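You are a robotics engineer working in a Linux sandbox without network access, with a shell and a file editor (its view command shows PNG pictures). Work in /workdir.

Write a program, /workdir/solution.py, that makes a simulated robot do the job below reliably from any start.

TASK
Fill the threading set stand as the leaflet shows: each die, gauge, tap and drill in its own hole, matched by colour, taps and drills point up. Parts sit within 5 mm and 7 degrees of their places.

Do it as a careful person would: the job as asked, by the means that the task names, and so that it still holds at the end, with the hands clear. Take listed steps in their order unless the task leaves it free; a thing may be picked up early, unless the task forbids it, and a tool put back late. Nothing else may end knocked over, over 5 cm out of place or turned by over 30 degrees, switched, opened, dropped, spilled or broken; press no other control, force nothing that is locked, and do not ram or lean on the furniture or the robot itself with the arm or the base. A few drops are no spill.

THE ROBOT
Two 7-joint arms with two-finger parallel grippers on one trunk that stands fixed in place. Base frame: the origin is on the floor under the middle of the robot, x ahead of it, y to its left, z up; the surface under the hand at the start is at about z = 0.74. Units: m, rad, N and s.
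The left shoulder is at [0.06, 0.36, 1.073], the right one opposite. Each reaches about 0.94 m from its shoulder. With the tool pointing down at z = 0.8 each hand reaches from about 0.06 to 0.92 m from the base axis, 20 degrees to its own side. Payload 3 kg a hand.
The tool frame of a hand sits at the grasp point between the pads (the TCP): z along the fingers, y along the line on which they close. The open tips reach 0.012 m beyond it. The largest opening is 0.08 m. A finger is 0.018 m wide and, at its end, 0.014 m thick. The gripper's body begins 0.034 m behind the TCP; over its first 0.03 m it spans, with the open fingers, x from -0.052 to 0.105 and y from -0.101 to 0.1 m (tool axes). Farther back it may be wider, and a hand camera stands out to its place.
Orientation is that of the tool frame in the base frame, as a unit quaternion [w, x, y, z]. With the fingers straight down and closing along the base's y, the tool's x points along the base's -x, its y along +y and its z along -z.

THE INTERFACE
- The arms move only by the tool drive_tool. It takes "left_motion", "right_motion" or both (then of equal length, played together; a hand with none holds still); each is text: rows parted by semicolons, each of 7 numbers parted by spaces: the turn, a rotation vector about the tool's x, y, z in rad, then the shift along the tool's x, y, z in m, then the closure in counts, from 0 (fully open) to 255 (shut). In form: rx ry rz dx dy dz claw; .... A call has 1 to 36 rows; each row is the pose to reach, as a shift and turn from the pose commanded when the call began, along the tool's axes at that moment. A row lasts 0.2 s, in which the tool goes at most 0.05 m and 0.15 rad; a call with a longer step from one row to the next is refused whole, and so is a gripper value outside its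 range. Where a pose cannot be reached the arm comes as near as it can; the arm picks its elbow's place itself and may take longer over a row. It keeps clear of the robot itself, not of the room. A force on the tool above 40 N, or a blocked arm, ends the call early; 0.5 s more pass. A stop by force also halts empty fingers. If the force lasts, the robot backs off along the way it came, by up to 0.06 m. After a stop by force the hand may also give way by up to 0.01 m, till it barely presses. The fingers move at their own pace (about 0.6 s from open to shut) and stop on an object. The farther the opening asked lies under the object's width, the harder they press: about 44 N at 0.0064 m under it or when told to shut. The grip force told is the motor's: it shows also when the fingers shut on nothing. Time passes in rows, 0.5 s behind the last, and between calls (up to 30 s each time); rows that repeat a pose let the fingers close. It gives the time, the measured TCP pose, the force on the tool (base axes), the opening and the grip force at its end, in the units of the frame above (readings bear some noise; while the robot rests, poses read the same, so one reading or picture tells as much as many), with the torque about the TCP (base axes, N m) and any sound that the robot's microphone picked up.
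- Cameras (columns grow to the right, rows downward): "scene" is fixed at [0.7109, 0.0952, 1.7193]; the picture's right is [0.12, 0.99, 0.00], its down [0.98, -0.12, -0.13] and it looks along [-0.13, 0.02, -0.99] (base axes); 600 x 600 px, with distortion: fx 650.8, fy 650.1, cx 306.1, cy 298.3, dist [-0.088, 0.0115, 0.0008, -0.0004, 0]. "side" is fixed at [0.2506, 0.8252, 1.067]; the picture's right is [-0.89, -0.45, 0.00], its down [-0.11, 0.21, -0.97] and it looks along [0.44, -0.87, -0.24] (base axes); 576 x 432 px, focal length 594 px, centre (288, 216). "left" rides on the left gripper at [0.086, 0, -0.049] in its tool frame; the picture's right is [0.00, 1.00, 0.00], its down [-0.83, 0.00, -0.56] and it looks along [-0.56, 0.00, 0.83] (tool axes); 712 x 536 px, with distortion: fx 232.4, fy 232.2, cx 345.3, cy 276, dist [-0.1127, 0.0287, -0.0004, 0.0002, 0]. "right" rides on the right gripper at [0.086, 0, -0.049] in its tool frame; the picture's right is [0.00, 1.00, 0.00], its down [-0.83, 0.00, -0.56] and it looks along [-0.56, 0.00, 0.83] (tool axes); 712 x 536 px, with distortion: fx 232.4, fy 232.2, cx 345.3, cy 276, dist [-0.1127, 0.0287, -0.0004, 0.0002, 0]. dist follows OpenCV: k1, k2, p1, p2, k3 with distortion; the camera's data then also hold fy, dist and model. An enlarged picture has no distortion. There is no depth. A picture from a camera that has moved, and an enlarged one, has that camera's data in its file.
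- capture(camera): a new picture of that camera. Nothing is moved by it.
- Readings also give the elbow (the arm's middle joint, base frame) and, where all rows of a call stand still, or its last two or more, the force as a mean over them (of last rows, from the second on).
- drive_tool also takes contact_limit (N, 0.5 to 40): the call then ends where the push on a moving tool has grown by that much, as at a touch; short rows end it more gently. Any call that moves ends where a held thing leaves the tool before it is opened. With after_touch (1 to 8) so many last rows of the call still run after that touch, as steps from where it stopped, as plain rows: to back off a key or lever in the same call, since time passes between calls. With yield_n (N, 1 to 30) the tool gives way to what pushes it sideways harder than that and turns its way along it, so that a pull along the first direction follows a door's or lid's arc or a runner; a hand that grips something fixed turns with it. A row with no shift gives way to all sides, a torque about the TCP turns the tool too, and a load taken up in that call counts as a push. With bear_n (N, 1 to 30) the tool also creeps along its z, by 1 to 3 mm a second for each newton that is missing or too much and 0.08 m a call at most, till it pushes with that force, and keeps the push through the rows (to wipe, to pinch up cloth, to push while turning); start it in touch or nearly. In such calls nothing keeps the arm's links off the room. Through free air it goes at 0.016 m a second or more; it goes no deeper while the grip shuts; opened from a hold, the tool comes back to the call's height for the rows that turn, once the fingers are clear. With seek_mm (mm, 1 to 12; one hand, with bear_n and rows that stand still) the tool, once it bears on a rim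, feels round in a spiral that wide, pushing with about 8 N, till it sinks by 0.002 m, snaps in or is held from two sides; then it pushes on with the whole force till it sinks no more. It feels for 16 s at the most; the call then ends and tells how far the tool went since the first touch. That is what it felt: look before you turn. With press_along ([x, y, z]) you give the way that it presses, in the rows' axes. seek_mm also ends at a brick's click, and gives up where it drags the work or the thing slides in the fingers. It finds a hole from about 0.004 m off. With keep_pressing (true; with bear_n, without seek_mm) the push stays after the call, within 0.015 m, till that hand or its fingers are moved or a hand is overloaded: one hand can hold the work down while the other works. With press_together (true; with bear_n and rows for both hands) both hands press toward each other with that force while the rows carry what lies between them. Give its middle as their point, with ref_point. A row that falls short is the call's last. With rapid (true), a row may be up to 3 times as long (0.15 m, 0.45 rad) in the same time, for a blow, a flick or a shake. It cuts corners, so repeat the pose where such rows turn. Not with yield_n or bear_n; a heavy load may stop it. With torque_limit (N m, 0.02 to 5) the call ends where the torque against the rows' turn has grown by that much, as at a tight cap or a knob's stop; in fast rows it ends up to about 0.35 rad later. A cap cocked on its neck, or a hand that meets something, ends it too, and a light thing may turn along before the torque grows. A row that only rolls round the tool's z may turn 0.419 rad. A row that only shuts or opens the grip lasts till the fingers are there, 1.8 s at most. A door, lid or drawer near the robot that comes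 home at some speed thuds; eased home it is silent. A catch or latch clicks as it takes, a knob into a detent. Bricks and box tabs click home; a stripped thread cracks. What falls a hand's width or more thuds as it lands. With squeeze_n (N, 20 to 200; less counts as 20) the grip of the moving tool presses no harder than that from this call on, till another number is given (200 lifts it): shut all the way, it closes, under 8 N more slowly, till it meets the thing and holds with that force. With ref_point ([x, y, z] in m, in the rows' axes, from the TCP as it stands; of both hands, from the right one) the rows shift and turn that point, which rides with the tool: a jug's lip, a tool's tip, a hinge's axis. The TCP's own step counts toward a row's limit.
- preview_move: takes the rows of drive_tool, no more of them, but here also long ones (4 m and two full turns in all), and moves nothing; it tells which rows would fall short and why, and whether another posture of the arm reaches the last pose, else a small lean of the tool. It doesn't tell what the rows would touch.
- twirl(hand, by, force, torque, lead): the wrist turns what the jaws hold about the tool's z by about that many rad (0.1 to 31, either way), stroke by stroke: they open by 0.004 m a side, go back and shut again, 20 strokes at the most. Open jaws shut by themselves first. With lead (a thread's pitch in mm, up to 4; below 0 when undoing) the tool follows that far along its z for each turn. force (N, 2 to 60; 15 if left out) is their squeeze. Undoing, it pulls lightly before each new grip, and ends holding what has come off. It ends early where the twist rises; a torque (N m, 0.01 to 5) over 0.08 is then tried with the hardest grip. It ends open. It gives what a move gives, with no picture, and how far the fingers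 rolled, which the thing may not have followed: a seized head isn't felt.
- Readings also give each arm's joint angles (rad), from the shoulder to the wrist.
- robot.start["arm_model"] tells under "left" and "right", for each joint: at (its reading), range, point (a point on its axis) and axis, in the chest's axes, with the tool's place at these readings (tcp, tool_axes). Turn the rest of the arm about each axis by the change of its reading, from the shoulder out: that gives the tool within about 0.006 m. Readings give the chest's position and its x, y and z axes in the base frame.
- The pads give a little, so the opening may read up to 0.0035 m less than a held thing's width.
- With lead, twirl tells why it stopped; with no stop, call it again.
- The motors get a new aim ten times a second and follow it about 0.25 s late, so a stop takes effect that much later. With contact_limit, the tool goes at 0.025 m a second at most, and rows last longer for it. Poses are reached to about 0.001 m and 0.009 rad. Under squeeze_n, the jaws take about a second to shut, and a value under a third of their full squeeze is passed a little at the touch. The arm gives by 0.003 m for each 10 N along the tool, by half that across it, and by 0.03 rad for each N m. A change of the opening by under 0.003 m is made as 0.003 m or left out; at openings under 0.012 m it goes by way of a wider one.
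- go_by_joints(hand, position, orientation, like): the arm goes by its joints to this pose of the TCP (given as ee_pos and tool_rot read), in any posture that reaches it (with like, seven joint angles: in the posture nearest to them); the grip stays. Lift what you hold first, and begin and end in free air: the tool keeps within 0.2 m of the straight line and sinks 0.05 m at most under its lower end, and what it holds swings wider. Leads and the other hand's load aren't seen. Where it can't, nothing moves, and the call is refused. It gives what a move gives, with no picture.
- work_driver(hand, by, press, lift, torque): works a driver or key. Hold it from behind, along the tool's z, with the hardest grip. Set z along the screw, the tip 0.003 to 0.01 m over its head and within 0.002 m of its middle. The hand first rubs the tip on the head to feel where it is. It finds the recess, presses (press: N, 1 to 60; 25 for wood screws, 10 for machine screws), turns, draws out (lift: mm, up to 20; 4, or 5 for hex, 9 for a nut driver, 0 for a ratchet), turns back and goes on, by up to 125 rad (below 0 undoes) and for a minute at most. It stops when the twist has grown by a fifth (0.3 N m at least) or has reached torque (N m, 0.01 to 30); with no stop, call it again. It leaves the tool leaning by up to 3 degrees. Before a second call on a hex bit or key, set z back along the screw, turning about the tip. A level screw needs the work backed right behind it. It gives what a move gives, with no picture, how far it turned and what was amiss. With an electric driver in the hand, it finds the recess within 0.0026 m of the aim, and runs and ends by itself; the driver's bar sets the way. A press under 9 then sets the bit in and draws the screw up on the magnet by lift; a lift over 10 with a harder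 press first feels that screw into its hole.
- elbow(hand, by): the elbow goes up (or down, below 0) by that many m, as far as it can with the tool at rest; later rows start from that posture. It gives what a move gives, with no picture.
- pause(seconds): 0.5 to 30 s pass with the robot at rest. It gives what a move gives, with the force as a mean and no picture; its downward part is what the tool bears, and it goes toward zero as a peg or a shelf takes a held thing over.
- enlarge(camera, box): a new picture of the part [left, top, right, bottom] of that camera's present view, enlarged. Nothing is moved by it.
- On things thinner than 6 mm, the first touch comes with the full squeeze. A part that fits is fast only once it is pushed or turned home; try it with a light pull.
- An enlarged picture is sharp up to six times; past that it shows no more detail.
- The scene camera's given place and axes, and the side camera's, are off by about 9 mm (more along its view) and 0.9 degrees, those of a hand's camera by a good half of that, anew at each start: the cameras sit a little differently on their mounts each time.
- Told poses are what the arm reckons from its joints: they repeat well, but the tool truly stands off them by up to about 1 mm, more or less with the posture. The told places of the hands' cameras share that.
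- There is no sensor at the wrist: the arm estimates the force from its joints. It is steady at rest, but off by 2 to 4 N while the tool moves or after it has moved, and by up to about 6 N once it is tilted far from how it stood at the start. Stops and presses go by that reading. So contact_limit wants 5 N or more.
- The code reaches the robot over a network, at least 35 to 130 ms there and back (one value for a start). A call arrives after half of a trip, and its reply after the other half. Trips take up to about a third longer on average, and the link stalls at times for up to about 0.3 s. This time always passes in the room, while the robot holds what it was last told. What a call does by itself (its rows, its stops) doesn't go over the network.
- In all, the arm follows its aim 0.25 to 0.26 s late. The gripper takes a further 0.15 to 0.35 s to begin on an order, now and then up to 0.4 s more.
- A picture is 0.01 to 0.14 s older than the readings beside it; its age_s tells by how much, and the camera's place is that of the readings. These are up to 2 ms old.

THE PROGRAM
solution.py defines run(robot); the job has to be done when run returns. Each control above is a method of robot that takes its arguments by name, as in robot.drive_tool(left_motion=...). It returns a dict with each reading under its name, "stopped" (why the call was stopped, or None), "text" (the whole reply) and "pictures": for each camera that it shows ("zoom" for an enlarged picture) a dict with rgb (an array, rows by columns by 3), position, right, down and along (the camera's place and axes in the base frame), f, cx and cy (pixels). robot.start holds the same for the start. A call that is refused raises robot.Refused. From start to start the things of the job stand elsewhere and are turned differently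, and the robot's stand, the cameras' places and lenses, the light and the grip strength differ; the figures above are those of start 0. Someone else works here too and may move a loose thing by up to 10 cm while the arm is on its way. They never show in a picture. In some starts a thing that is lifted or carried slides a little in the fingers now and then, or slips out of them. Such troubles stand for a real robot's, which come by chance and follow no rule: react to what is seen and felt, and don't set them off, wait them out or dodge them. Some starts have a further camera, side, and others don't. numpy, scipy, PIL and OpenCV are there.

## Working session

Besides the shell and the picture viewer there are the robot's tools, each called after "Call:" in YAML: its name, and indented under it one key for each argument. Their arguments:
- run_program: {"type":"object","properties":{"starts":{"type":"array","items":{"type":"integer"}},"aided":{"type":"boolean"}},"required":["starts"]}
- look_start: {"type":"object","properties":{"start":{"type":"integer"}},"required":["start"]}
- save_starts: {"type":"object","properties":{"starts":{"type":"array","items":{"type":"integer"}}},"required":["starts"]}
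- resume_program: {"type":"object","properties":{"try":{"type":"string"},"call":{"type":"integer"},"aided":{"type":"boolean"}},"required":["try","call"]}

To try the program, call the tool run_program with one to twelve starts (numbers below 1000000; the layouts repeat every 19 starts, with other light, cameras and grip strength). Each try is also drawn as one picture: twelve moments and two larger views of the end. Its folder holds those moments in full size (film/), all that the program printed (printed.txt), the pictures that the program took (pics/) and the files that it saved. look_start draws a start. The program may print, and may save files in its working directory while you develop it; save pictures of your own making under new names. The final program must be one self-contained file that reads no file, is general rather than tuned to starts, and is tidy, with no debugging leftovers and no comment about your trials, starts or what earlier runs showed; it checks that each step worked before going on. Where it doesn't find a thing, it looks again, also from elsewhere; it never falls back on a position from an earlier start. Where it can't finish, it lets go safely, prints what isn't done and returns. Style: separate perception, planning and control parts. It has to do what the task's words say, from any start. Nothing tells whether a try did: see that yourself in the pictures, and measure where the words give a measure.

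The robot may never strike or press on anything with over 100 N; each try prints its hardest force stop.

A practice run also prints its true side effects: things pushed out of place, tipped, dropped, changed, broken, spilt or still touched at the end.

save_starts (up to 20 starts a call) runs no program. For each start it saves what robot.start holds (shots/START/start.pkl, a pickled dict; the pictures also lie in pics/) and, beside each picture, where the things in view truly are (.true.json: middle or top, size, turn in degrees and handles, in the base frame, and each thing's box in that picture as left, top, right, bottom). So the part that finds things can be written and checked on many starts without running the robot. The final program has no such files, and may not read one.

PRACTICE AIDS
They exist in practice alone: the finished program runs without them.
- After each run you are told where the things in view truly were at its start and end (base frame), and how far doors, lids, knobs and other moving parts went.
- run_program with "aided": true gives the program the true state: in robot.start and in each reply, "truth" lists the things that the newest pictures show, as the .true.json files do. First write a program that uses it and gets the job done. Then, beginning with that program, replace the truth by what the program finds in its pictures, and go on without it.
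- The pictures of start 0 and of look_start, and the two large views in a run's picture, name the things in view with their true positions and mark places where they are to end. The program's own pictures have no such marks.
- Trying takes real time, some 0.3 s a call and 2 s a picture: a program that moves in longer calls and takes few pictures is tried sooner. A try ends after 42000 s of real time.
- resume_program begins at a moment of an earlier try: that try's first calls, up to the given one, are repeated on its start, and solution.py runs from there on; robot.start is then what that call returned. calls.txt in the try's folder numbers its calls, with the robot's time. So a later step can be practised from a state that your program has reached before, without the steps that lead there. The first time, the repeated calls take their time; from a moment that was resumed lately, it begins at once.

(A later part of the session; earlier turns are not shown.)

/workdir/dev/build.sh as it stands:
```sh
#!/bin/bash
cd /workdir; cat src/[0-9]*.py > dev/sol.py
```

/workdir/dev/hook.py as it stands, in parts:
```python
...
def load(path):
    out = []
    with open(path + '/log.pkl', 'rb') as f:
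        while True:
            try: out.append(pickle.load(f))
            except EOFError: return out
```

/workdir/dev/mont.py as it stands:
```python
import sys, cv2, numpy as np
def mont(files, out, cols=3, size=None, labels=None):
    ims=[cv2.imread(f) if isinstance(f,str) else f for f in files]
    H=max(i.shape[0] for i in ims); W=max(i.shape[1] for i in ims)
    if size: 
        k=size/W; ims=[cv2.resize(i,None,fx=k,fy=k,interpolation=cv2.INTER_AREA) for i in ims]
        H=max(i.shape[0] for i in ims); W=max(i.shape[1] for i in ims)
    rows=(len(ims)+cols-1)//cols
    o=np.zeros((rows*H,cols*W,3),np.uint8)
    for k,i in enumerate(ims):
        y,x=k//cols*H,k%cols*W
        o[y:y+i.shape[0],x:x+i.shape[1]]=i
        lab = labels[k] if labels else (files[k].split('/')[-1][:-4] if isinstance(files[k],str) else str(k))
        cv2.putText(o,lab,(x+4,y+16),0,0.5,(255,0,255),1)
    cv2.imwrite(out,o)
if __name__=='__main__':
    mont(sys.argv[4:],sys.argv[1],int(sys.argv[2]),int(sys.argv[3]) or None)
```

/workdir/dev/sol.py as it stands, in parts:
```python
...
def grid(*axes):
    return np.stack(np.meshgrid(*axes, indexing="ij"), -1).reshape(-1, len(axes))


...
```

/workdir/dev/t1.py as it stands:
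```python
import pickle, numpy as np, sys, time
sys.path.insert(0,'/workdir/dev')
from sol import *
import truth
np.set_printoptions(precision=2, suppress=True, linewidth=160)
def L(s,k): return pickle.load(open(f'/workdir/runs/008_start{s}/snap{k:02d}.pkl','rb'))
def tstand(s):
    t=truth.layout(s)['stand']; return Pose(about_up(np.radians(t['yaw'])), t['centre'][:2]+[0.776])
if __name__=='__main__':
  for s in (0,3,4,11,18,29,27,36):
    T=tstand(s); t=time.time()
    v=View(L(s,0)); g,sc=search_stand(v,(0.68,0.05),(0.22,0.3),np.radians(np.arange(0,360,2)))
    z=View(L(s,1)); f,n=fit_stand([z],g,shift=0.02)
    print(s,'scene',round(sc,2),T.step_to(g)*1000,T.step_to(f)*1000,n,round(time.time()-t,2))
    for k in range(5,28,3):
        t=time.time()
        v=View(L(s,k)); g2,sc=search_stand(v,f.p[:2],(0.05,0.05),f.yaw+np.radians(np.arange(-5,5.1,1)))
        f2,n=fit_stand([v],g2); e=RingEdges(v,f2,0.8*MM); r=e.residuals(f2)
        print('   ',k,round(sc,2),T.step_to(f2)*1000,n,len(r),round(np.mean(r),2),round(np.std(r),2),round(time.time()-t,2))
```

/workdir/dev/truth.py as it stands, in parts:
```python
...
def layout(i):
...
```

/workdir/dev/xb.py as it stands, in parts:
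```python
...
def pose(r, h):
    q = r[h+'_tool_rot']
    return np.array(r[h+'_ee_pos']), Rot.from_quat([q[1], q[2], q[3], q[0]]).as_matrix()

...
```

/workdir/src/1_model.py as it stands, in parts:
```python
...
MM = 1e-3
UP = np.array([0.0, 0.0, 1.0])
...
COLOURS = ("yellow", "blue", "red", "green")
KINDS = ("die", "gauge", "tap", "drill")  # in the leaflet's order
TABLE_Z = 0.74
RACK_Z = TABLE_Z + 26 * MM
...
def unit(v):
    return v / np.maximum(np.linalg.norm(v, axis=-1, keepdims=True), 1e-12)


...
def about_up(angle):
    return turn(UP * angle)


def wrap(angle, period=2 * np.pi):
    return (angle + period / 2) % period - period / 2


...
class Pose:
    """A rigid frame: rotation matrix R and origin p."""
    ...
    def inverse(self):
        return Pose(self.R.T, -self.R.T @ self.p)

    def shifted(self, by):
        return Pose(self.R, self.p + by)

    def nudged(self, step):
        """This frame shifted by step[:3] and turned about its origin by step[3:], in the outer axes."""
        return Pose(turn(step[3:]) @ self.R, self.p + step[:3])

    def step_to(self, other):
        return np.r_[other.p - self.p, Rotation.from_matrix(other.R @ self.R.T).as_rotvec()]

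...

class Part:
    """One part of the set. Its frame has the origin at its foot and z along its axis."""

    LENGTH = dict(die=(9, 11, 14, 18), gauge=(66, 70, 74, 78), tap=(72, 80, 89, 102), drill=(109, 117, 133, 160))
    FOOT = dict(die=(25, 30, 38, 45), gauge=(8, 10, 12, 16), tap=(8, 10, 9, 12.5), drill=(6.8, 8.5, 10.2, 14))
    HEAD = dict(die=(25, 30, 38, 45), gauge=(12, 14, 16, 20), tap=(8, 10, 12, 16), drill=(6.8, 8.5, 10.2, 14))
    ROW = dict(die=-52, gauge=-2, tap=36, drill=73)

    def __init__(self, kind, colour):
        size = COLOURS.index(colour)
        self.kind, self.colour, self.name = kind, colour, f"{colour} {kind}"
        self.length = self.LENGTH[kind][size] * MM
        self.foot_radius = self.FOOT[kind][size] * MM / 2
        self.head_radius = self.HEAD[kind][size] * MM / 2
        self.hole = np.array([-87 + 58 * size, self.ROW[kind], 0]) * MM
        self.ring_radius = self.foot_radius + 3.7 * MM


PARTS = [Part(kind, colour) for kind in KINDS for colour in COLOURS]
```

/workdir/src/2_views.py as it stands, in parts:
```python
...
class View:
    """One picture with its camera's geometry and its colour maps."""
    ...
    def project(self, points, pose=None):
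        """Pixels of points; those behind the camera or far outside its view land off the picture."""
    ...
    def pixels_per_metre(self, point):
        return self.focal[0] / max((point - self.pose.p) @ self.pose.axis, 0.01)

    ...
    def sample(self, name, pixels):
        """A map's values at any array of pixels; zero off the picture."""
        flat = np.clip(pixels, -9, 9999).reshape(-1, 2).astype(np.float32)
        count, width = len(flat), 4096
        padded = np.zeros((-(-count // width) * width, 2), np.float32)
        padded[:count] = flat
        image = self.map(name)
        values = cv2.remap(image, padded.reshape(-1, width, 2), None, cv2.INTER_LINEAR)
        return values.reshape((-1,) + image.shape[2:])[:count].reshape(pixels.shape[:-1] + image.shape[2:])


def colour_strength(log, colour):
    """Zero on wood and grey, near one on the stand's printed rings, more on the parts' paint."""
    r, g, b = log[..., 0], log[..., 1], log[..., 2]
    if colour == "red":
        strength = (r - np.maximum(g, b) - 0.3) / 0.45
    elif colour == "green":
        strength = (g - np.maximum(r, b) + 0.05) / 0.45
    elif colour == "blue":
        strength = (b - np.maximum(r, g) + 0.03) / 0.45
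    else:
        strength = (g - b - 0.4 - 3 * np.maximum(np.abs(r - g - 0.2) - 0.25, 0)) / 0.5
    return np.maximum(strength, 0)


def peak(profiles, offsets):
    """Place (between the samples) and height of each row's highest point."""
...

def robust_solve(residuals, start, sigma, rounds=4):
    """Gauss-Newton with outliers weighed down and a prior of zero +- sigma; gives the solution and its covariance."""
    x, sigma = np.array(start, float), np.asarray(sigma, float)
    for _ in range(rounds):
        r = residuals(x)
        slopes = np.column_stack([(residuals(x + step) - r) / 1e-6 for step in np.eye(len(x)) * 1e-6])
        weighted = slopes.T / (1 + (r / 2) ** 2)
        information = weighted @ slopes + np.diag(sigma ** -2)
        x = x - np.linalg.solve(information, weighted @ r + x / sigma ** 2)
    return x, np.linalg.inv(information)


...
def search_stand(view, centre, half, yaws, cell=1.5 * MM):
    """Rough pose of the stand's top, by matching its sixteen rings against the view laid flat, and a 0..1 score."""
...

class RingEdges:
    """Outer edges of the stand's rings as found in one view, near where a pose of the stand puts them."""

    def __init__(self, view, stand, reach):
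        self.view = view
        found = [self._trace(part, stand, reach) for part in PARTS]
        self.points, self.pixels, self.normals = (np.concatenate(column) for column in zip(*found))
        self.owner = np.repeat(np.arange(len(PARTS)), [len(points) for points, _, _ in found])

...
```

View /workdir/v/p1.png

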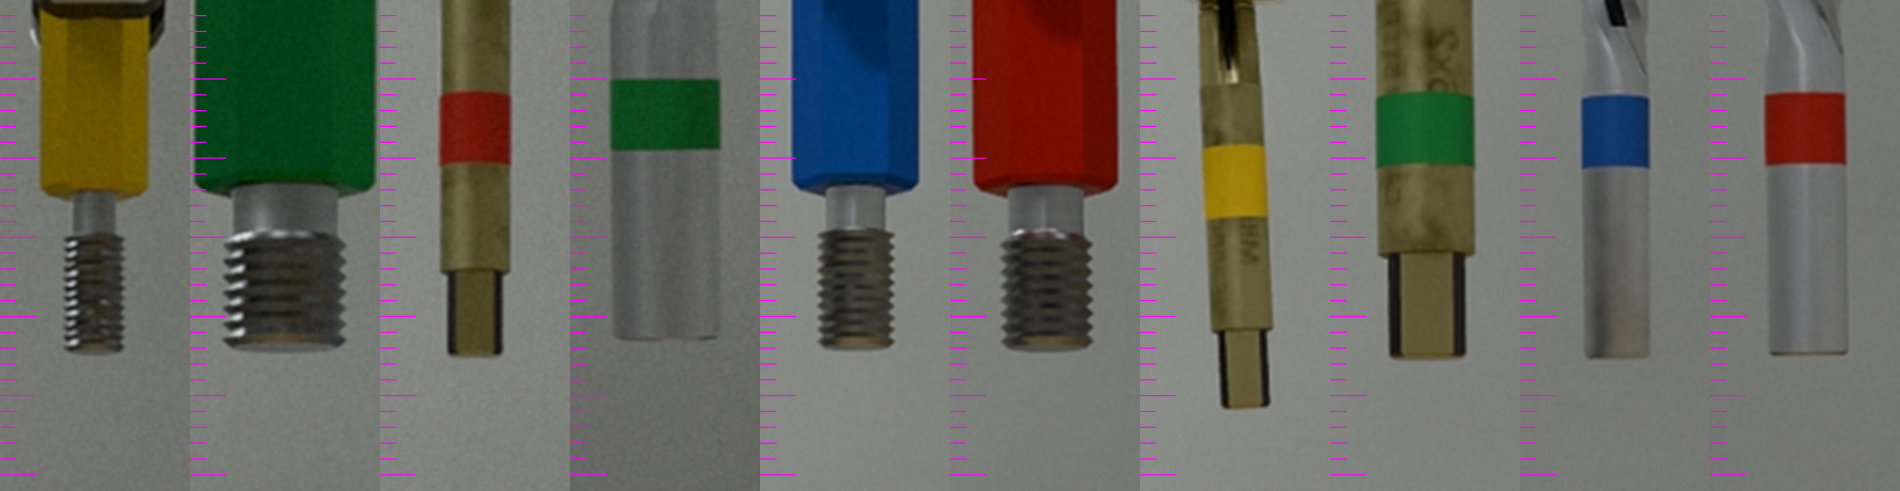

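```bash
cd /workdir; python3 - <<'EOF'
s=open('src/1_model.py').read()
i=s.index('class Part:')
s=s[:i]+'''class Part:
    """One part of the set. Its frame has the origin at its foot and z along its axis; a gauge's flats face +-y."""

    LENGTH = dict(die=(9, 11, 14, 18), gauge=(66, 70, 74, 78), tap=(72, 80, 89, 102), drill=(109, 117, 133, 160))
    FOOT = dict(die=(25, 30, 38, 45), gauge=(8, 10, 12, 16), tap=(8, 10, 9, 12.5), drill=(6.8, 8.5, 10.2, 14))
    HEAD = dict(die=(25, 30, 38, 45), gauge=(12, 14, 16, 20), tap=(8, 10, 12, 16), drill=(6.8, 8.5, 10.2, 14))
    ROW = dict(die=-52, gauge=-2, tap=36, drill=73)
    RACK_DEPTH = dict(die=0, gauge=20, tap=22, drill=22)

    def __init__(self, kind, colour):
        size = COLOURS.index(colour)
        self.kind, self.colour, self.name = kind, colour, f"{colour} {kind}"
        self.length = self.LENGTH[kind][size] * MM
        self.foot_radius = self.FOOT[kind][size] * MM / 2
        self.head_radius = self.HEAD[kind][size] * MM / 2
        self.rack_depth = self.RACK_DEPTH[kind] * MM
        self.hole = np.array([-87 + 58 * size, self.ROW[kind], 0]) * MM
        self.ring_radius = self.foot_radius + 3.7 * MM
        self.mesh = Mesh(self.profile())
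        painted = self.mesh.centres[self.mesh.finish == PAINT, 2]
        self.paint_height = (painted.min() + painted.max()) / 2

    def profile(self):
        """Rings from the foot up: height and radius in mm, the finish from there on, and whether it is six-sided."""
        top, foot, head = self.length / MM, self.foot_radius / MM, self.head_radius / MM
        if self.kind == "die":
            bevel, band = DIE[0] + DIE[1] * top, DIE[2] + DIE[3] * top
            return [(0, 0.7 * foot, STEEL), (0, foot - bevel, STEEL), (bevel, foot, PAINT), (band, foot, STEEL),
                    (top - band, foot, PAINT), (top - bevel, foot, STEEL), (top, foot - bevel, STEEL),
                    (top, 0.7 * foot, VAGUE), (top, 0, VAGUE)]
        if self.kind == "gauge":
            return [(0, 0, STEEL), (0, foot - GAUGE[0], STEEL), (GAUGE[0], foot - GAUGE[4], STEEL), (15, foot - GAUGE[4], VAGUE), (15, 0.8 * foot, VAGUE),
                    (GAUGE[1], 0.8 * foot, PAINT), (GAUGE[1], head - GAUGE[2], PAINT, True), (GAUGE[1] + GAUGE[2], head + GAUGE[5], PAINT, True),
                    (top - GAUGE[3], head + GAUGE[5], PAINT, True), (top, head - GAUGE[3], PAINT, True), (top, 0, PAINT)]
        B = BAND[self.kind]
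        if self.kind == "tap":
            return [(0, 0, VAGUE), (0, foot, VAGUE), (13, foot, BRASS), (B[0], foot + B[2], PAINT), (B[1], foot + B[2], BRASS),
                    (0.66 * top, foot, BRASS), (0.68 * top, 0.93 * head, BRASS), (top, 0.85 * head, BRASS), (top, 0, BRASS)]
        return [(0, 0, STEEL), (0, foot, STEEL), (B[0], foot + B[2], PAINT), (B[1], foot + B[2], STEEL),
                (top - 0.6 * foot, foot, STEEL), (top, 0, STEEL)]


DIE = [0.5, 0.02, 0.0, 0.29]
GAUGE = [0.7, 21.3, 1.0, 1.0, 0.1, 0.0]
BAND = dict(tap=[24.4, 33.4, 0.0], drill=[24.4, 33.4, 0.0])
PAINT, STEEL, BRASS, VAGUE = range(4)


class Mesh:
    """A turned shape as small faces, with the edges between them."""

    SIDES = 36

    def __init__(self, profile):
        angles = np.arange(self.SIDES) * 2 * np.pi / self.SIDES
        circle = np.c_[np.cos(angles), np.sin(angles), 0 * angles]
        hexagon = circle / np.cos(wrap(angles - np.pi / 6, np.pi / 3))[:, None]
        rings = [((hexagon if six else circle * 1.0025) * radius + UP * z) * MM for z, radius, _, *six in profile]
        corners, finish = [], []
        for low, high, (_, _, kind, *_) in zip(rings, rings[1:], profile):
            pieces = int(np.ceil(max(high[0, 2] - low[0, 2], 1e-9) / ((1.5 if kind == PAINT else 4) * MM)))
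            corners += [low + (high - low) * k / pieces for k in range(pieces)]
            finish += [kind] * pieces
        corners = np.array(corners + rings[-1:])
        beside = np.roll(corners, -1, 1)
        self.heights, self.radii = corners[:, 0, 2], np.linalg.norm(corners[..., :2], axis=2).min(1)
        self.corners = corners.reshape(-1, 3)
        self.centres = ((corners + beside)[:-1] + (corners + beside)[1:]).reshape(-1, 3) / 4
        self.normals = unit(np.cross(beside[1:] - corners[:-1], corners[1:] - beside[:-1])).reshape(-1, 3)
        self.finish = np.repeat(finish, self.SIDES)
        face = np.arange(len(self.centres)).reshape(-1, self.SIDES)
        self.edge_faces = np.r_[np.c_[face[:-1].ravel(), face[1:].ravel()],
                                np.c_[np.roll(face, 1, 1).ravel(), face.ravel()]]
        starts = np.r_[corners[1:-1].reshape(-1, 3), corners[:-1].reshape(-1, 3)]
        ends = np.r_[beside[1:-1].reshape(-1, 3), corners[1:].reshape(-1, 3)]
        self.edge_points, self.edge_tangents = (starts + ends) / 2, unit(ends - starts)

    def hidden(self, points, eye):
        """Which points the shape itself hides from the eye."""
        along = points[:, None] + unit(eye - points)[:, None] * np.arange(2, 40, 2)[:, None] * MM
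        radius = np.interp(along[..., 2], self.heights, self.radii, left=0, right=0)
        return np.any(np.linalg.norm(along[..., :2], axis=2) < radius - 0.4 * MM, 1)

    def seen_from(self, eye):
        """Faces in sight (centres, finishes), and the outline (points, tangents, way out, finish within)."""
        facing = np.sum(self.normals * unit(eye - self.centres), 1)
        a, b = self.edge_faces.T
        first = np.where((facing[a] > 0) != (facing[b] > 0), facing[a] > 0, self.finish[a] == PAINT)
        inner, outer = np.where(first, a, b), np.where(first, b, a)
        rim = (facing[inner] > 0) & (facing[outer] <= 0) & (self.finish[inner] != VAGUE)
        border = (np.minimum(facing[a], facing[b]) > 0) & (self.finish[inner] == PAINT) & (self.finish[outer] != PAINT)
        outward = np.where(rim[:, None], self.normals[a] + self.normals[b], self.edge_points - self.centres[inner])
        edges = np.flatnonzero(rim | border)
        edges = edges[~self.hidden(self.edge_points[edges], eye)]
        faces = np.flatnonzero((facing > 0.25) & (self.finish != VAGUE))[::5]
        faces = faces[~self.hidden(self.centres[faces], eye)]
        return ((self.centres[faces], self.finish[faces]),
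                (self.edge_points[edges], self.edge_tangents[edges], unit(outward[edges]), self.finish[inner[edges]]))


PARTS = [Part(kind, colour) for kind in KINDS for colour in COLOURS]
'''
open('src/1_model.py','w').write(s)

s=open('src/2_views.py').read()
i=s.index('class RingEdges:')
s=s[:i]+'''def ring_edges(view, stand, reach):
    """The outer edges of the sixteen rings, one Edges each."""
    found = []
    for part in PARTS:
        angles = np.linspace(0, 2 * np.pi, 48 if part.kind == "die" else 24, endpoint=False)
        outward = np.c_[np.cos(angles), np.sin(angles), 0 * angles]
        outline = (part.hole + part.ring_radius * outward, np.cross(UP, outward), outward)
        found.append(Edges(view, stand, outline, part.colour, reach, contrast=0.2))
    return found


def fit_stand(views, guess, shift=5 * MM, lean=0.02):
    """The stand's pose as views from one place show it, and how many rings agree with it."""
    sigma = [10 * MM, 10 * MM, shift, lean, lean, 0.05]
    step, rings = np.zeros(6), []
    for reach, noise in ((3 * MM, 3.0), (2 * MM, 1.5), (1.2 * MM, 0.7), (0.8 * MM, 0.4)):
        rings = [ring for view in views for ring in ring_edges(view, guess.nudged(step), reach)]
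        step, _ = robust_solve(
            lambda x: np.concatenate([ring.residuals(guess.nudged(x)) for ring in rings]) / noise, step, sigma)
    stand = guess.nudged(step)
    matched = np.array([np.sum(np.abs(ring.residuals(stand)) < 1) >= 9 for ring in rings])
    return stand, int(matched.reshape(len(views), -1).any(0).sum())
'''
i=s.index('def robust_solve')
s=s[:i]+'''def across(view, pose, outline):
    """Pixels of an outline's points, its outward normals in the picture, and how many pixels a mm outward makes."""
    points, tangents, outward = outline[:3]
    pixels = view.project(pose(points))
    normals = unit(view.project(pose(points + tangents * 1e-5)) - pixels)[:, ::-1] * [-1, 1]
    per_mm = np.sum((view.project(pose(points + outward * 0.1 * MM)) - pixels) * normals, 1) * 10
    return pixels, normals * np.where(per_mm < 0, -1, 1)[:, None], np.abs(per_mm)


def contrast_across(view, colour, pixels, side):
    """How much of a colour ends at these pixels going outward or, with no colour, how much anything changes."""
    inner, outer = (view.sample(colour or "log", pixels + sign * side) for sign in (-1, 1))
    if colour:
        return np.minimum(inner, 2.5) - np.minimum(outer, 2.5)
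    change = inner - outer
    brightness = change.mean(-1)
    return np.hypot(brightness, 2 * np.linalg.norm(change - brightness[..., None], axis=-1))


class Edges:
    """The edges in one view that lie nearest, within reach, to an outline at a given pose."""

    def __init__(self, view, pose, outline, colour, reach, contrast):
        pixels, normals, per_mm = across(view, pose, outline)
        offsets = np.linspace(-1, 1, 25)
        span = np.maximum(per_mm * reach / MM, 2.5)
        line = pixels[:, None] + (span[:, None] * offsets)[..., None] * normals[:, None]
        side = normals[:, None] * np.maximum(np.clip(0.5 * per_mm, 0.8, 1.5), span / 16)[:, None, None]
        offset, height = peak(contrast_across(view, colour, line, side) * (1 - 0.4 * offsets ** 2), offsets)
        good = (height > contrast) & (per_mm > 0.7) & view.inside(line[:, [0, -1]]).all(1)
        self.view, self.points, self.normals = view, outline[0][good], normals[good]
        self.pixels = (pixels + (offset * span)[:, None] * normals)[good]

    def residuals(self, pose):
        """Distances in pixels from the found edges to the outline."""
        return np.sum((self.view.project(pose(self.points)) - self.pixels) * self.normals, 1)


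'''+s[i:]
s=s.replace('''        flat = np.clip(pixels, -9, 9999).reshape(-1, 2).astype(np.float32)
        count, width = len(flat), 4096
        padded = np.zeros((-(-count // width) * width, 2), np.float32)''','''        flat = np.clip(pixels, -9, 9999).reshape(-1, 2)
        count, width = len(flat), 1024
        padded = np.zeros(((count // width + 1) * width, 2), np.float32)''')
s=s.replace('''    if colour == "red":
        strength''','''    if colour == "steel":
        return np.clip(1.3 - np.hypot(r - g - 0.02, g - b - 0.02) / 0.2, 0, 1)
    if colour == "brass":
        return np.clip(1.3 - np.hypot((r - g - 0.12) / 0.15, (g - b - 0.7) / 0.3), 0, 1)
    if colour == "red":
        strength''')
open('src/2_views.py','w').write(s)
EOF
cat > src/3_parts.py <<'EOF'


# ======================================================================================================
# Perception: the parts
# ======================================================================================================

def in_sight(view, part, pose, floor):
    """The part's faces and outline as the view's camera sees them, without what lies under the floor."""
    faces, outline = part.mesh.seen_from(pose.inverse()(view.pose.p))
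    return [tuple(column[pose(group[0])[:, 2] > floor] for column in group) for group in (faces, outline)]


def likeness(view, part, pose, floor, shifts, slack=0.7 * MM):
    """How well (0..1) the view agrees with the part at this pose under each shift; NaN where it does not show."""
    (centres, finish), outline = in_sight(view, part, pose, floor)
    middle = pose([0, 0, part.paint_height])
    scale = view.pixels_per_metre(middle)
    if scale < 0.8 / MM or not len(centres):
        return np.full(len(shifts), np.nan)
    moved = (view.project(middle + shifts) - view.project(middle))[:, None]
    spots = view.project(pose(centres)) + moved
    pixels, normals, _ = across(view, pose, outline)
    pixels, side = pixels + moved, normals * max(slack * scale, 1.3)
    painted, lined = finish == PAINT, outline[3] == PAINT
    metal = "brass" if part.kind == "tap" else "steel"
    terms = [(0.3, spots[:, painted], view.sample(part.colour, spots[:, painted]) / 1.2),
             (0.35, pixels[:, lined], contrast_across(view, part.colour, pixels[:, lined], side[lined]) / 0.9),
             (0.2, spots[:, ~painted], view.sample(metal, spots[:, ~painted])),
             (0.15, pixels[:, ~lined], contrast_across(view, None, pixels[:, ~lined], side[~lined]) / 0.35)]
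    total, weights = np.zeros(len(shifts)), np.zeros(len(shifts))
    for weight, where, value in terms:
        inside = view.inside(where)
        weight = weight * np.minimum(inside.sum(1) / 12, 1)
        total += weight * (np.clip(value, 0, 1) * inside).sum(1) / np.maximum(inside.sum(1), 1)
        weights += weight
    shows = view.inside(view.project(middle + shifts), border=5)
    return np.where(shows, total / np.maximum(weights, 0.4), np.nan)


def best_shift(views, part, pose, floor, shifts, slack=0.7 * MM):
    """The shifted pose that the views agree with best, and how well. The worst third of the views may be blocked."""
    scores = -np.sort(-np.array([likeness(view, part, pose, floor, shifts, slack) for view in views]), 0)
    count = np.maximum(np.ceil(np.sum(~np.isnan(scores), 0) * 2 / 3), min(len(views), 2))
    mean = np.sum(np.nan_to_num(scores) * (np.arange(len(views))[:, None] < count), 0) / count
    return pose.shifted(shifts[mean.argmax()]), mean.max()


def part_edges(view, part, pose, floor, reach):
    """Edges of the paint, and the less sure ones of bare metal."""
    outline = in_sight(view, part, pose, floor)[1]
    painted = outline[3] == PAINT
    return (Edges(view, pose, [column[painted] for column in outline], part.colour, reach, 0.3),
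            Edges(view, pose, [column[~painted] for column in outline], None, reach, 0.1))


def fit_part(views, part, prior, sigma, floor=0.0, pivot=0.0, start=None, reaches=(2, 1.2, 0.7, 0.4), blur=0.0):
    """The pose that fits the edges. sigma is the prior's spread along and about the part's own axes at the pivot."""
    frame = prior @ Pose(p=UP * pivot)

    def pose_at(x):
        return frame @ Pose().nudged(x) @ Pose(p=-UP * pivot)

    step = np.zeros(6) if start is None else Pose().step_to(frame.inverse() @ start @ Pose(p=UP * pivot))
    for reach in reaches:
        groups = []
        for view in views:
            noise = np.hypot(0.6, np.hypot(reach * MM / 4, blur) * view.pixels_per_metre(prior.p))
            paint, metal = part_edges(view, part, pose_at(step), floor, reach * MM)
            groups += [(paint, noise), (metal, 3 * noise)]
        step, _ = robust_solve(
            lambda x: np.concatenate([edges.residuals(pose_at(x)) / noise for edges, noise in groups]), step, sigma, 3)
    return pose_at(step)
EOF
dev/build.sh; cat > dev/t5.py <<'EOF'
from t1 import *
import os
from mont import mont
def draw(v,part,pose,floor=0,img=None):
    img=v.rgb[:,:,::-1].copy() if img is None else img
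    f,o=in_sight(v,part,pose,floor); px,n,_=across(v,pose,o)
    for p,k in zip(px,o[3]): cv2.circle(img,tuple(np.int32(np.clip(p,-999,9999)*16)),12,(255,0,255) if k==PAINT else (255,255,0),-1,cv2.LINE_AA,4)
    return img
def calib(s):
    fn=f'/workdir/dev/cal{s}.pkl'
    if not os.path.exists(fn):
        T=tstand(s); out={}; st=[]
        for h,ks in (('left',range(5,16,3)),('right',range(17,28,3))):
            sights=[]
            for k in ks:
                v=View(L(s,k)); g2,sc=search_stand(v,T.p[:2],(0.03,0.03),T.yaw+np.radians(np.arange(-2,2.1,1)))
                sights.append((v.told, v.told.inverse()@fit_stand([v],g2,shift=0.02)[0]))
            def res(x):
                M=Pose().nudged(x[:6]); St=T.nudged(np.r_[x[6:8],0,0,0,x[8]])
                return np.concatenate([St.step_to(c@M@f)/([0.5*MM]*3+[0.002]*3) for c,f in sights])
            x,C=robust_solve(res,np.zeros(9),[.006]*3+[.01]*3+[.02,.02,.1]); out[h]=x[:6]; st.append(x[6:])
        x=np.mean(st,0); St=T.nudged(np.r_[x[:2],0,0,0,x[2]]); out['stand']=(St.R,St.p)
        v=View(L(s,0)); g,sc=search_stand(v,(0.68,0.05),(0.22,0.3),np.radians(np.arange(0,360,2)))
        z=View(L(s,1)); f,n=fit_stand([z],g,shift=0.02)
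        out['scene']=Pose().step_to(z.told.inverse()@St@f.inverse()@z.told)
        pickle.dump(out,open(fn,'wb'))
    return pickle.load(open(fn,'rb'))
def views(s,ks):
    c=calib(s); return [View(p,Pose().nudged(c[p['cam']])) for p in (L(s,k) for k in ks)]
def tpose(s,p):
    t=truth.layout(s)[p.kind,p.colour]; c=np.array(t['centre'],float); c[2]=RACK_Z-p.rack_depth if t['foot_top_z'][0]>0.7425 else TABLE_Z
    return Pose(about_up(np.radians(t['yaw'])),c),(RACK_Z if c[2]>0.7425 else TABLE_Z)
if __name__=='__main__':
    s=0; V=views(s,[2,3,6,9,12,15,18,21,24,27]); ims=[v.rgb[:,:,::-1].copy() for v in V]
    for p in PARTS:
        P,fl=tpose(s,p); t=time.time()
        f=fit_part(V,p,P,[2*MM,2*MM,2*MM,1e-4,1e-4,0.3],fl,blur=0.2*MM)
        print(p.name,P.step_to(f)*1000,np.array([likeness(v,p,f,fl,np.zeros((1,3)))[0] for v in V]),round(time.time()-t,2))
        for v,im in zip(V,ims): draw(v,p,f,fl,im)
    mont([ims[k] for k in (3,5,7,9)],'/workdir/v/a.png',2,900,['']*9)
EOF
cd dev; python3 t5.py
```

```text
yellow die [ -0.29   0.67  -0.94  -0.     0.   203.98] [ nan  nan  nan  nan  nan  nan 0.54 0.65  nan 0.84] 0.15
blue die [   0.65   -0.46   -0.72    0.     -0.   -253.72] [0.52  nan 0.46 0.72 0.51 0.77  nan  nan  nan  nan] 0.1
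red die [ 0.65 -0.3  -0.94  0.   -0.   94.96] [0.53  nan 0.55 0.75 0.49 0.82  nan  nan  nan  nan] 0.1
green die [-0.31  0.42 -0.62 -0.01 -0.   45.65] [ nan 0.5   nan  nan  nan  nan 0.58 0.82 0.56 0.85] 0.1
yellow gauge [  0.27  -0.34  -0.66  -0.01   0.   162.58] [0.76  nan 1.   0.96 1.   0.97  nan  nan  nan  nan] 0.09
blue gauge [ -0.92   0.28  -0.28   0.01  -0.03 156.29] [ nan 0.61  nan  nan  nan  nan 0.77 0.93 0.97 0.81] 0.09
red gauge [ -0.5    0.01  -0.63   0.01  -0.   -16.91] [ nan 0.94  nan  nan  nan  nan 0.93 0.97 0.89 0.93] 0.09
green gauge [  0.72  -0.68  -0.76  -0.01  -0.01 -43.96] [0.64  nan 0.77 0.81 0.87 0.79  nan  nan  nan  nan] 0.1
yellow tap [  -1.03    0.68    0.24    0.     -0.   -617.66] [ nan 0.55  nan  nan  nan  nan 0.65 0.65 0.7  0.72] 0.11
blue tap [   0.35   -0.69   -1.07    0.     -0.   -492.  ] [0.5   nan 0.71 0.66 0.66 0.76  nan  nan  nan  nan] 0.09
red tap [   0.19   -0.6    -0.96   -0.     -0.   -205.35] [0.53  nan 0.72 0.21 0.69 0.75  nan  nan  nan  nan] 0.09
green tap [ -0.49   0.67  -0.85   0.     0.   -17.6 ] [ nan 0.23  nan  nan  nan  nan 0.63 0.4  0.61 0.75] 0.1
yellow drill [  0.18  -0.8   -1.04   0.    -0.01 -20.09] [0.65  nan 0.81 0.14 0.78 0.79  nan  nan  nan  nan] 0.1
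blue drill [ -0.6    0.17  -0.8   -0.     0.   -72.16] [ nan 0.46  nan  nan  nan  nan 0.67 0.3  0.7  0.74] 0.1
red drill [ -1.04   0.27  -0.62  -0.01  -0.   132.48] [ nan 0.59  nan  nan  nan  nan 0.68 0.78 0.61 0.8 ] 0.1
green drill [   0.24   -0.74   -1.07    0.     -0.01 -473.39] [0.6   nan 0.83 0.58 0.75 0.79  nan  nan  nan  nan] 0.1
```

View /workdir/v/a.png

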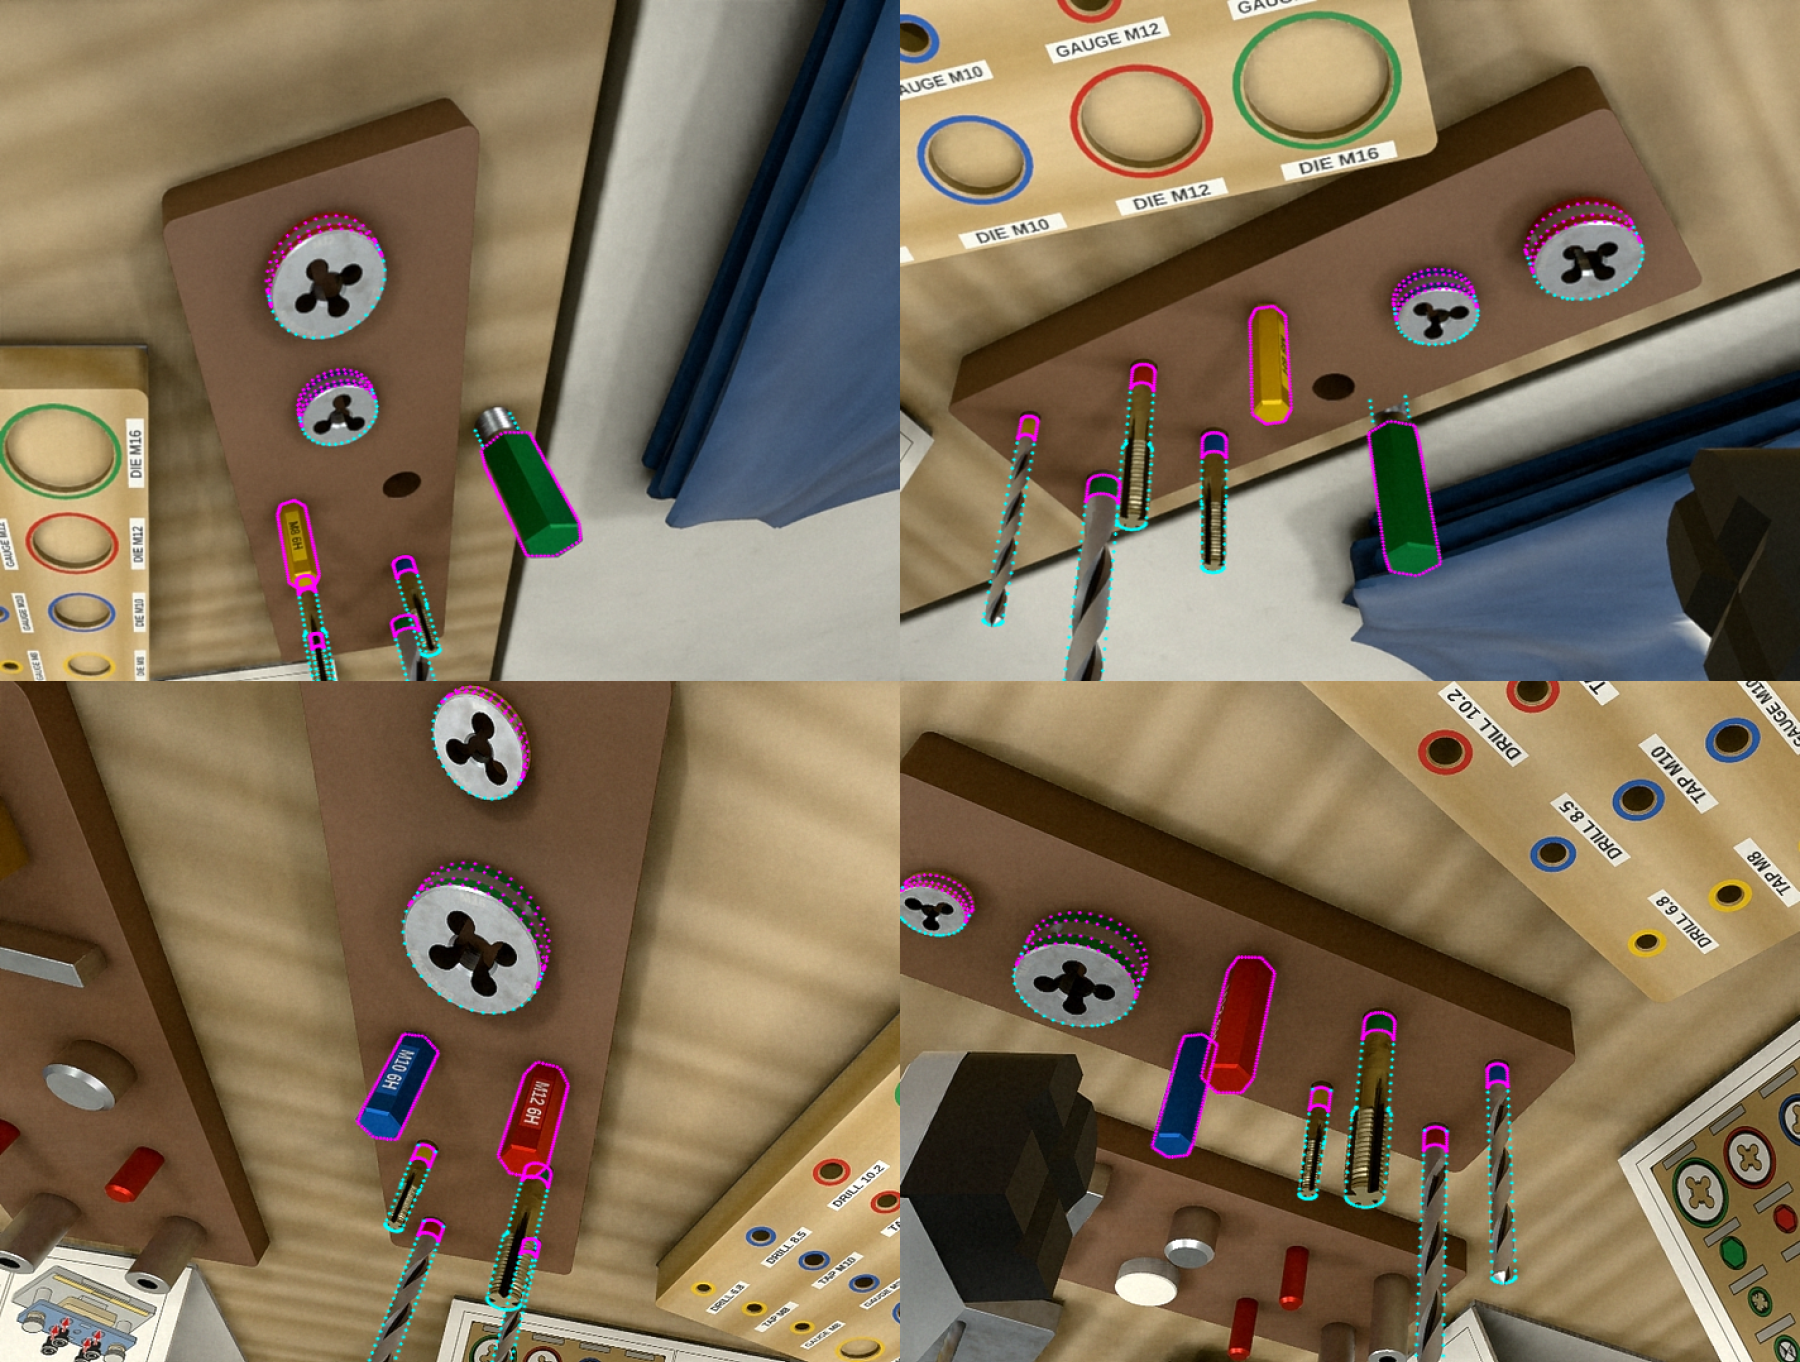

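```bash
cd /workdir/dev; cat > t6.py <<'EOF'
from t5 import *
import sol
res={}
for s in (0,3,4,11,18,29,27,36):
    V=views(s,[6,9,12,15,18,21,24,27])
    for p in PARTS:
        if s==3 and p.name=='green gauge': continue
        P,fl=tpose(s,p)
        f=fit_part(V,p,P,[2*MM,2*MM,2*MM,1e-4,1e-4,0.3 if p.kind=='gauge' else 1e-4],fl,blur=0.2*MM)
        res.setdefault(p.name+(' T' if fl<0.75 else ''),[]).append(P.step_to(f)*1000)
for k,r in res.items():
    r=np.array(r); print(k,r[:,:3].mean(0),r[:,:3].std(0), r[:,5].round() if 'gauge' in k else '')
EOF
python3 t6.py
cat > t7.py <<'EOF'
from t5 import *
import sol
D=pickle.load(open('/workdir/runs/009_start1/parts.pkl','rb'))
P={p.name:p for p in PARTS}; ims=[]
for name,h,aim,up,v,v2,own,v3 in D:
    if name in('blue die','blue tap','yellow drill'): continue
    p=P[name]; v3._maps={}
    g=Pose(about_up(0),aim.p-[0,0,up])
    g,sc=best_shift([v3],p,g,0,grid(np.arange(-8,8.1,.5),np.arange(-8,8.1,.5),[0])*MM)
    f=fit_part([v3],p,g,[5*MM]*3+[.02,.02,0.3 if p.kind=='gauge' else 1e-4],reaches=(2,2,1.2,.7,.4,.4))
    e,m=part_edges(v3,p,f,0,0.5*MM); r=e.residuals(f)/v3.pixels_per_metre(f.p)*1000
    print(name,round(sc,2),Pose(None,aim.p-[0,0,up]).step_to(f)*1000,len(r),np.std(r).round(3))
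    z=np.round(e.points[:,2]*1000,1); u,c=np.unique(z,return_counts=True)
    print('    ',[(float(a),round(float(np.median(r[z==a])),2)) for a in u[c>4]],'side',np.median(r[np.isin(z,u[c<=4])]).round(2) if (c<=4).any() else '')
    ims.append(draw(v3,p,f))
mont(ims,'/workdir/v/a.png',4,480,['']*16)
EOF
python3 t7.py
```

```text
yellow die [-0.27 -0.03 -0.53] [0.53 0.44 0.28] 
blue die [ 0.15 -0.06 -0.48] [0.49 0.78 0.23] 
red die [ 0.04 -0.05 -0.72] [0.39 0.68 0.24] 
green die [-0.44  0.1  -0.26] [0.5  0.69 0.24] 
yellow gauge [-0.05 -0.13 -0.48] [0.34 0.57 0.34] [ 252.  -95.  213. -157.  -66. -135. -144.   15.]
blue gauge [-0.48  0.15 -0.07] [0.46 0.66 0.36] [ 162.   53.  226.  295.  133.  126.  -89. -171.]
red gauge [-0.4   0.05 -0.48] [0.38 0.6  0.25] [ -17.   28. -102.  -78.   43.  -62.   67.  -14.]
green gauge T [-0.24  0.04 -0.74] [0.57 0.63 0.24] [ -64. -210.   -4.  -43.   45.  103.]
yellow tap [-0.38  0.1   0.06] [0.61 0.69 1.06] 
blue tap [-0.13 -0.06 -0.84] [0.38 0.68 0.31] 
red tap [-0.09 -0.21 -0.76] [0.4  0.83 0.23] 
green tap [-0.12  0.02 -0.58] [0.5  0.77 0.31] 
yellow drill [-0.02  0.15 -0.74] [0.45 0.56 0.41] 
blue drill [-0.37  0.06 -0.61] [0.38 0.75 0.49] 
red drill [-0.65 -0.01 -0.64] [0.79 0.74 0.41] 
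green drill [-0.12  0.16 -0.88] [0.61 0.71 0.48] 
green gauge [ 0.27 -1.33 -0.63] [0. 0. 0.] [69.]
red die 0.51 [  2.23  -0.84  -3.32 -10.38 -21.29  -0.  ] 27 0.086
     [(9.9, -0.14), (13.2, -0.04)] side -0.03
yellow gauge 0.33 [  -5.72    0.16    6.72   -0.31   -0.38 -336.26] 16 0.097
     [(22.3, -0.01)] side 0.0
green gauge 0.0 [ -8.48  -8.86  -0.74  -7.69  -0.72 -56.74] 3 0.056
     [] side 0.01
red tap 0.86 [ 4.37 -1.28  0.51 -0.69 -9.07  0.  ] 42 0.034
     [(24.4, 0.0), (33.4, 0.01)] side 0.02
green drill 0.82 [  7.59   0.15   2.55   1.11 -26.75   0.  ] 34 0.038
     [(24.4, -0.0), (33.4, 0.02)] side -0.01
yellow die 0.79 [  7.43  -1.02   0.33   4.98 -10.95  -0.  ] 59 0.104
     [(0.7, -0.08), (2.6, -0.14), (6.4, -0.2), (8.3, -0.07)] side -0.15
green die 0.58 [ 9.11 -0.92 -0.84 -8.55 -9.79 -0.  ] 54 0.167
     [(0.9, 0.01), (5.2, -0.21), (12.8, -0.37), (17.1, -0.01)] side 0.03
blue gauge 0.32 [  -5.78   -2.32    0.41   -4.47   -0.19 -106.62] 11 0.007
     [] side -0.0
red gauge 0.28 [ -10.42   -2.99    2.81   -6.69   -3.14 -125.4 ] 12 0.091
     [] side 0.0
yellow tap 0.77 [  6.59  -2.21  -7.72 -26.79   5.75  -0.  ] 45 0.092
     [(24.4, 0.0), (33.4, 0.02)] side 0.03
green tap 0.79 [ 6.92 -1.03 -1.61  1.42 -8.68  0.  ] 40 0.049
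     [(24.4, 0.01), (33.4, 0.06)] side 0.0
blue drill 0.74 [  8.35  -1.14  -2.26  -2.33 -12.17   0.  ] 40 0.039
     [(24.4, -0.01), (33.4, 0.0)] side 0.02
red drill 0.75 [  7.95  -0.57  -1.5   -0.93 -25.5   -0.  ] 40 0.046
     [(24.4, 0.02), (33.4, 0.02)] side 0.03
```

```bash
cd /workdir/dev; cat > t8.py <<'EOF'
from t5 import *
ims=[];ims2=[]
for s in (0,3,4,11,18,29,27,36):
    v=views(s,[0])[0]
    xs=np.arange(0.2,1.15,0.002); ys=np.arange(-0.7,0.7,0.002)
    px=v.project(grid(xs,ys,[TABLE_Z])).reshape(len(xs),len(ys),2).astype(np.float32)
    im=cv2.remap(v.rgb,px,None,cv2.INTER_LINEAR); ims.append(im[:,:,::-1])
    lg=v.sample('log',px); 
    c=calib(s)['stand'][1]; i=int((c[0]-0.22-0.2)/0.002); j=int((c[1]+0.7)/0.002)
    w=lg[i-15:i+15,j-60:j+60].reshape(-1,3); print(s,'wood',np.median(np.exp(w),0),np.percentile(w[:,0]-w[:,1],[2,50,98]),np.percentile(w[:,1]-w[:,2],[2,50,98]))
mont(ims,'/workdir/v/a.png',3,640,[str(s) for s in (0,3,4,11,18,29,27,36)])
EOF
python3 t8.py
```

```text
0 wood [196.12 174.08 137.06] [0.11 0.12 0.13] [0.21 0.24 0.27]
3 wood [182.52 161.43 123.43] [0.11 0.12 0.14] [0.24 0.27 0.3 ]
4 wood [189.58 171.52 136.12] [0.08 0.1  0.12] [0.19 0.23 0.27]
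11 wood [198.43 174.24 129.56] [0.12 0.13 0.14] [0.26 0.3  0.33]
18 wood [224.34 195.24 154.28] [0.12 0.14 0.15] [0.21 0.24 0.27]
29 wood [202.07 180.22 150.61] [0.1  0.11 0.13] [0.16 0.18 0.2 ]
27 wood [195.88 161.81 115.63] [0.18 0.19 0.21] [0.31 0.33 0.37]
36 wood [207.1  184.56 151.63] [0.1  0.12 0.13] [0.17 0.19 0.22]
```

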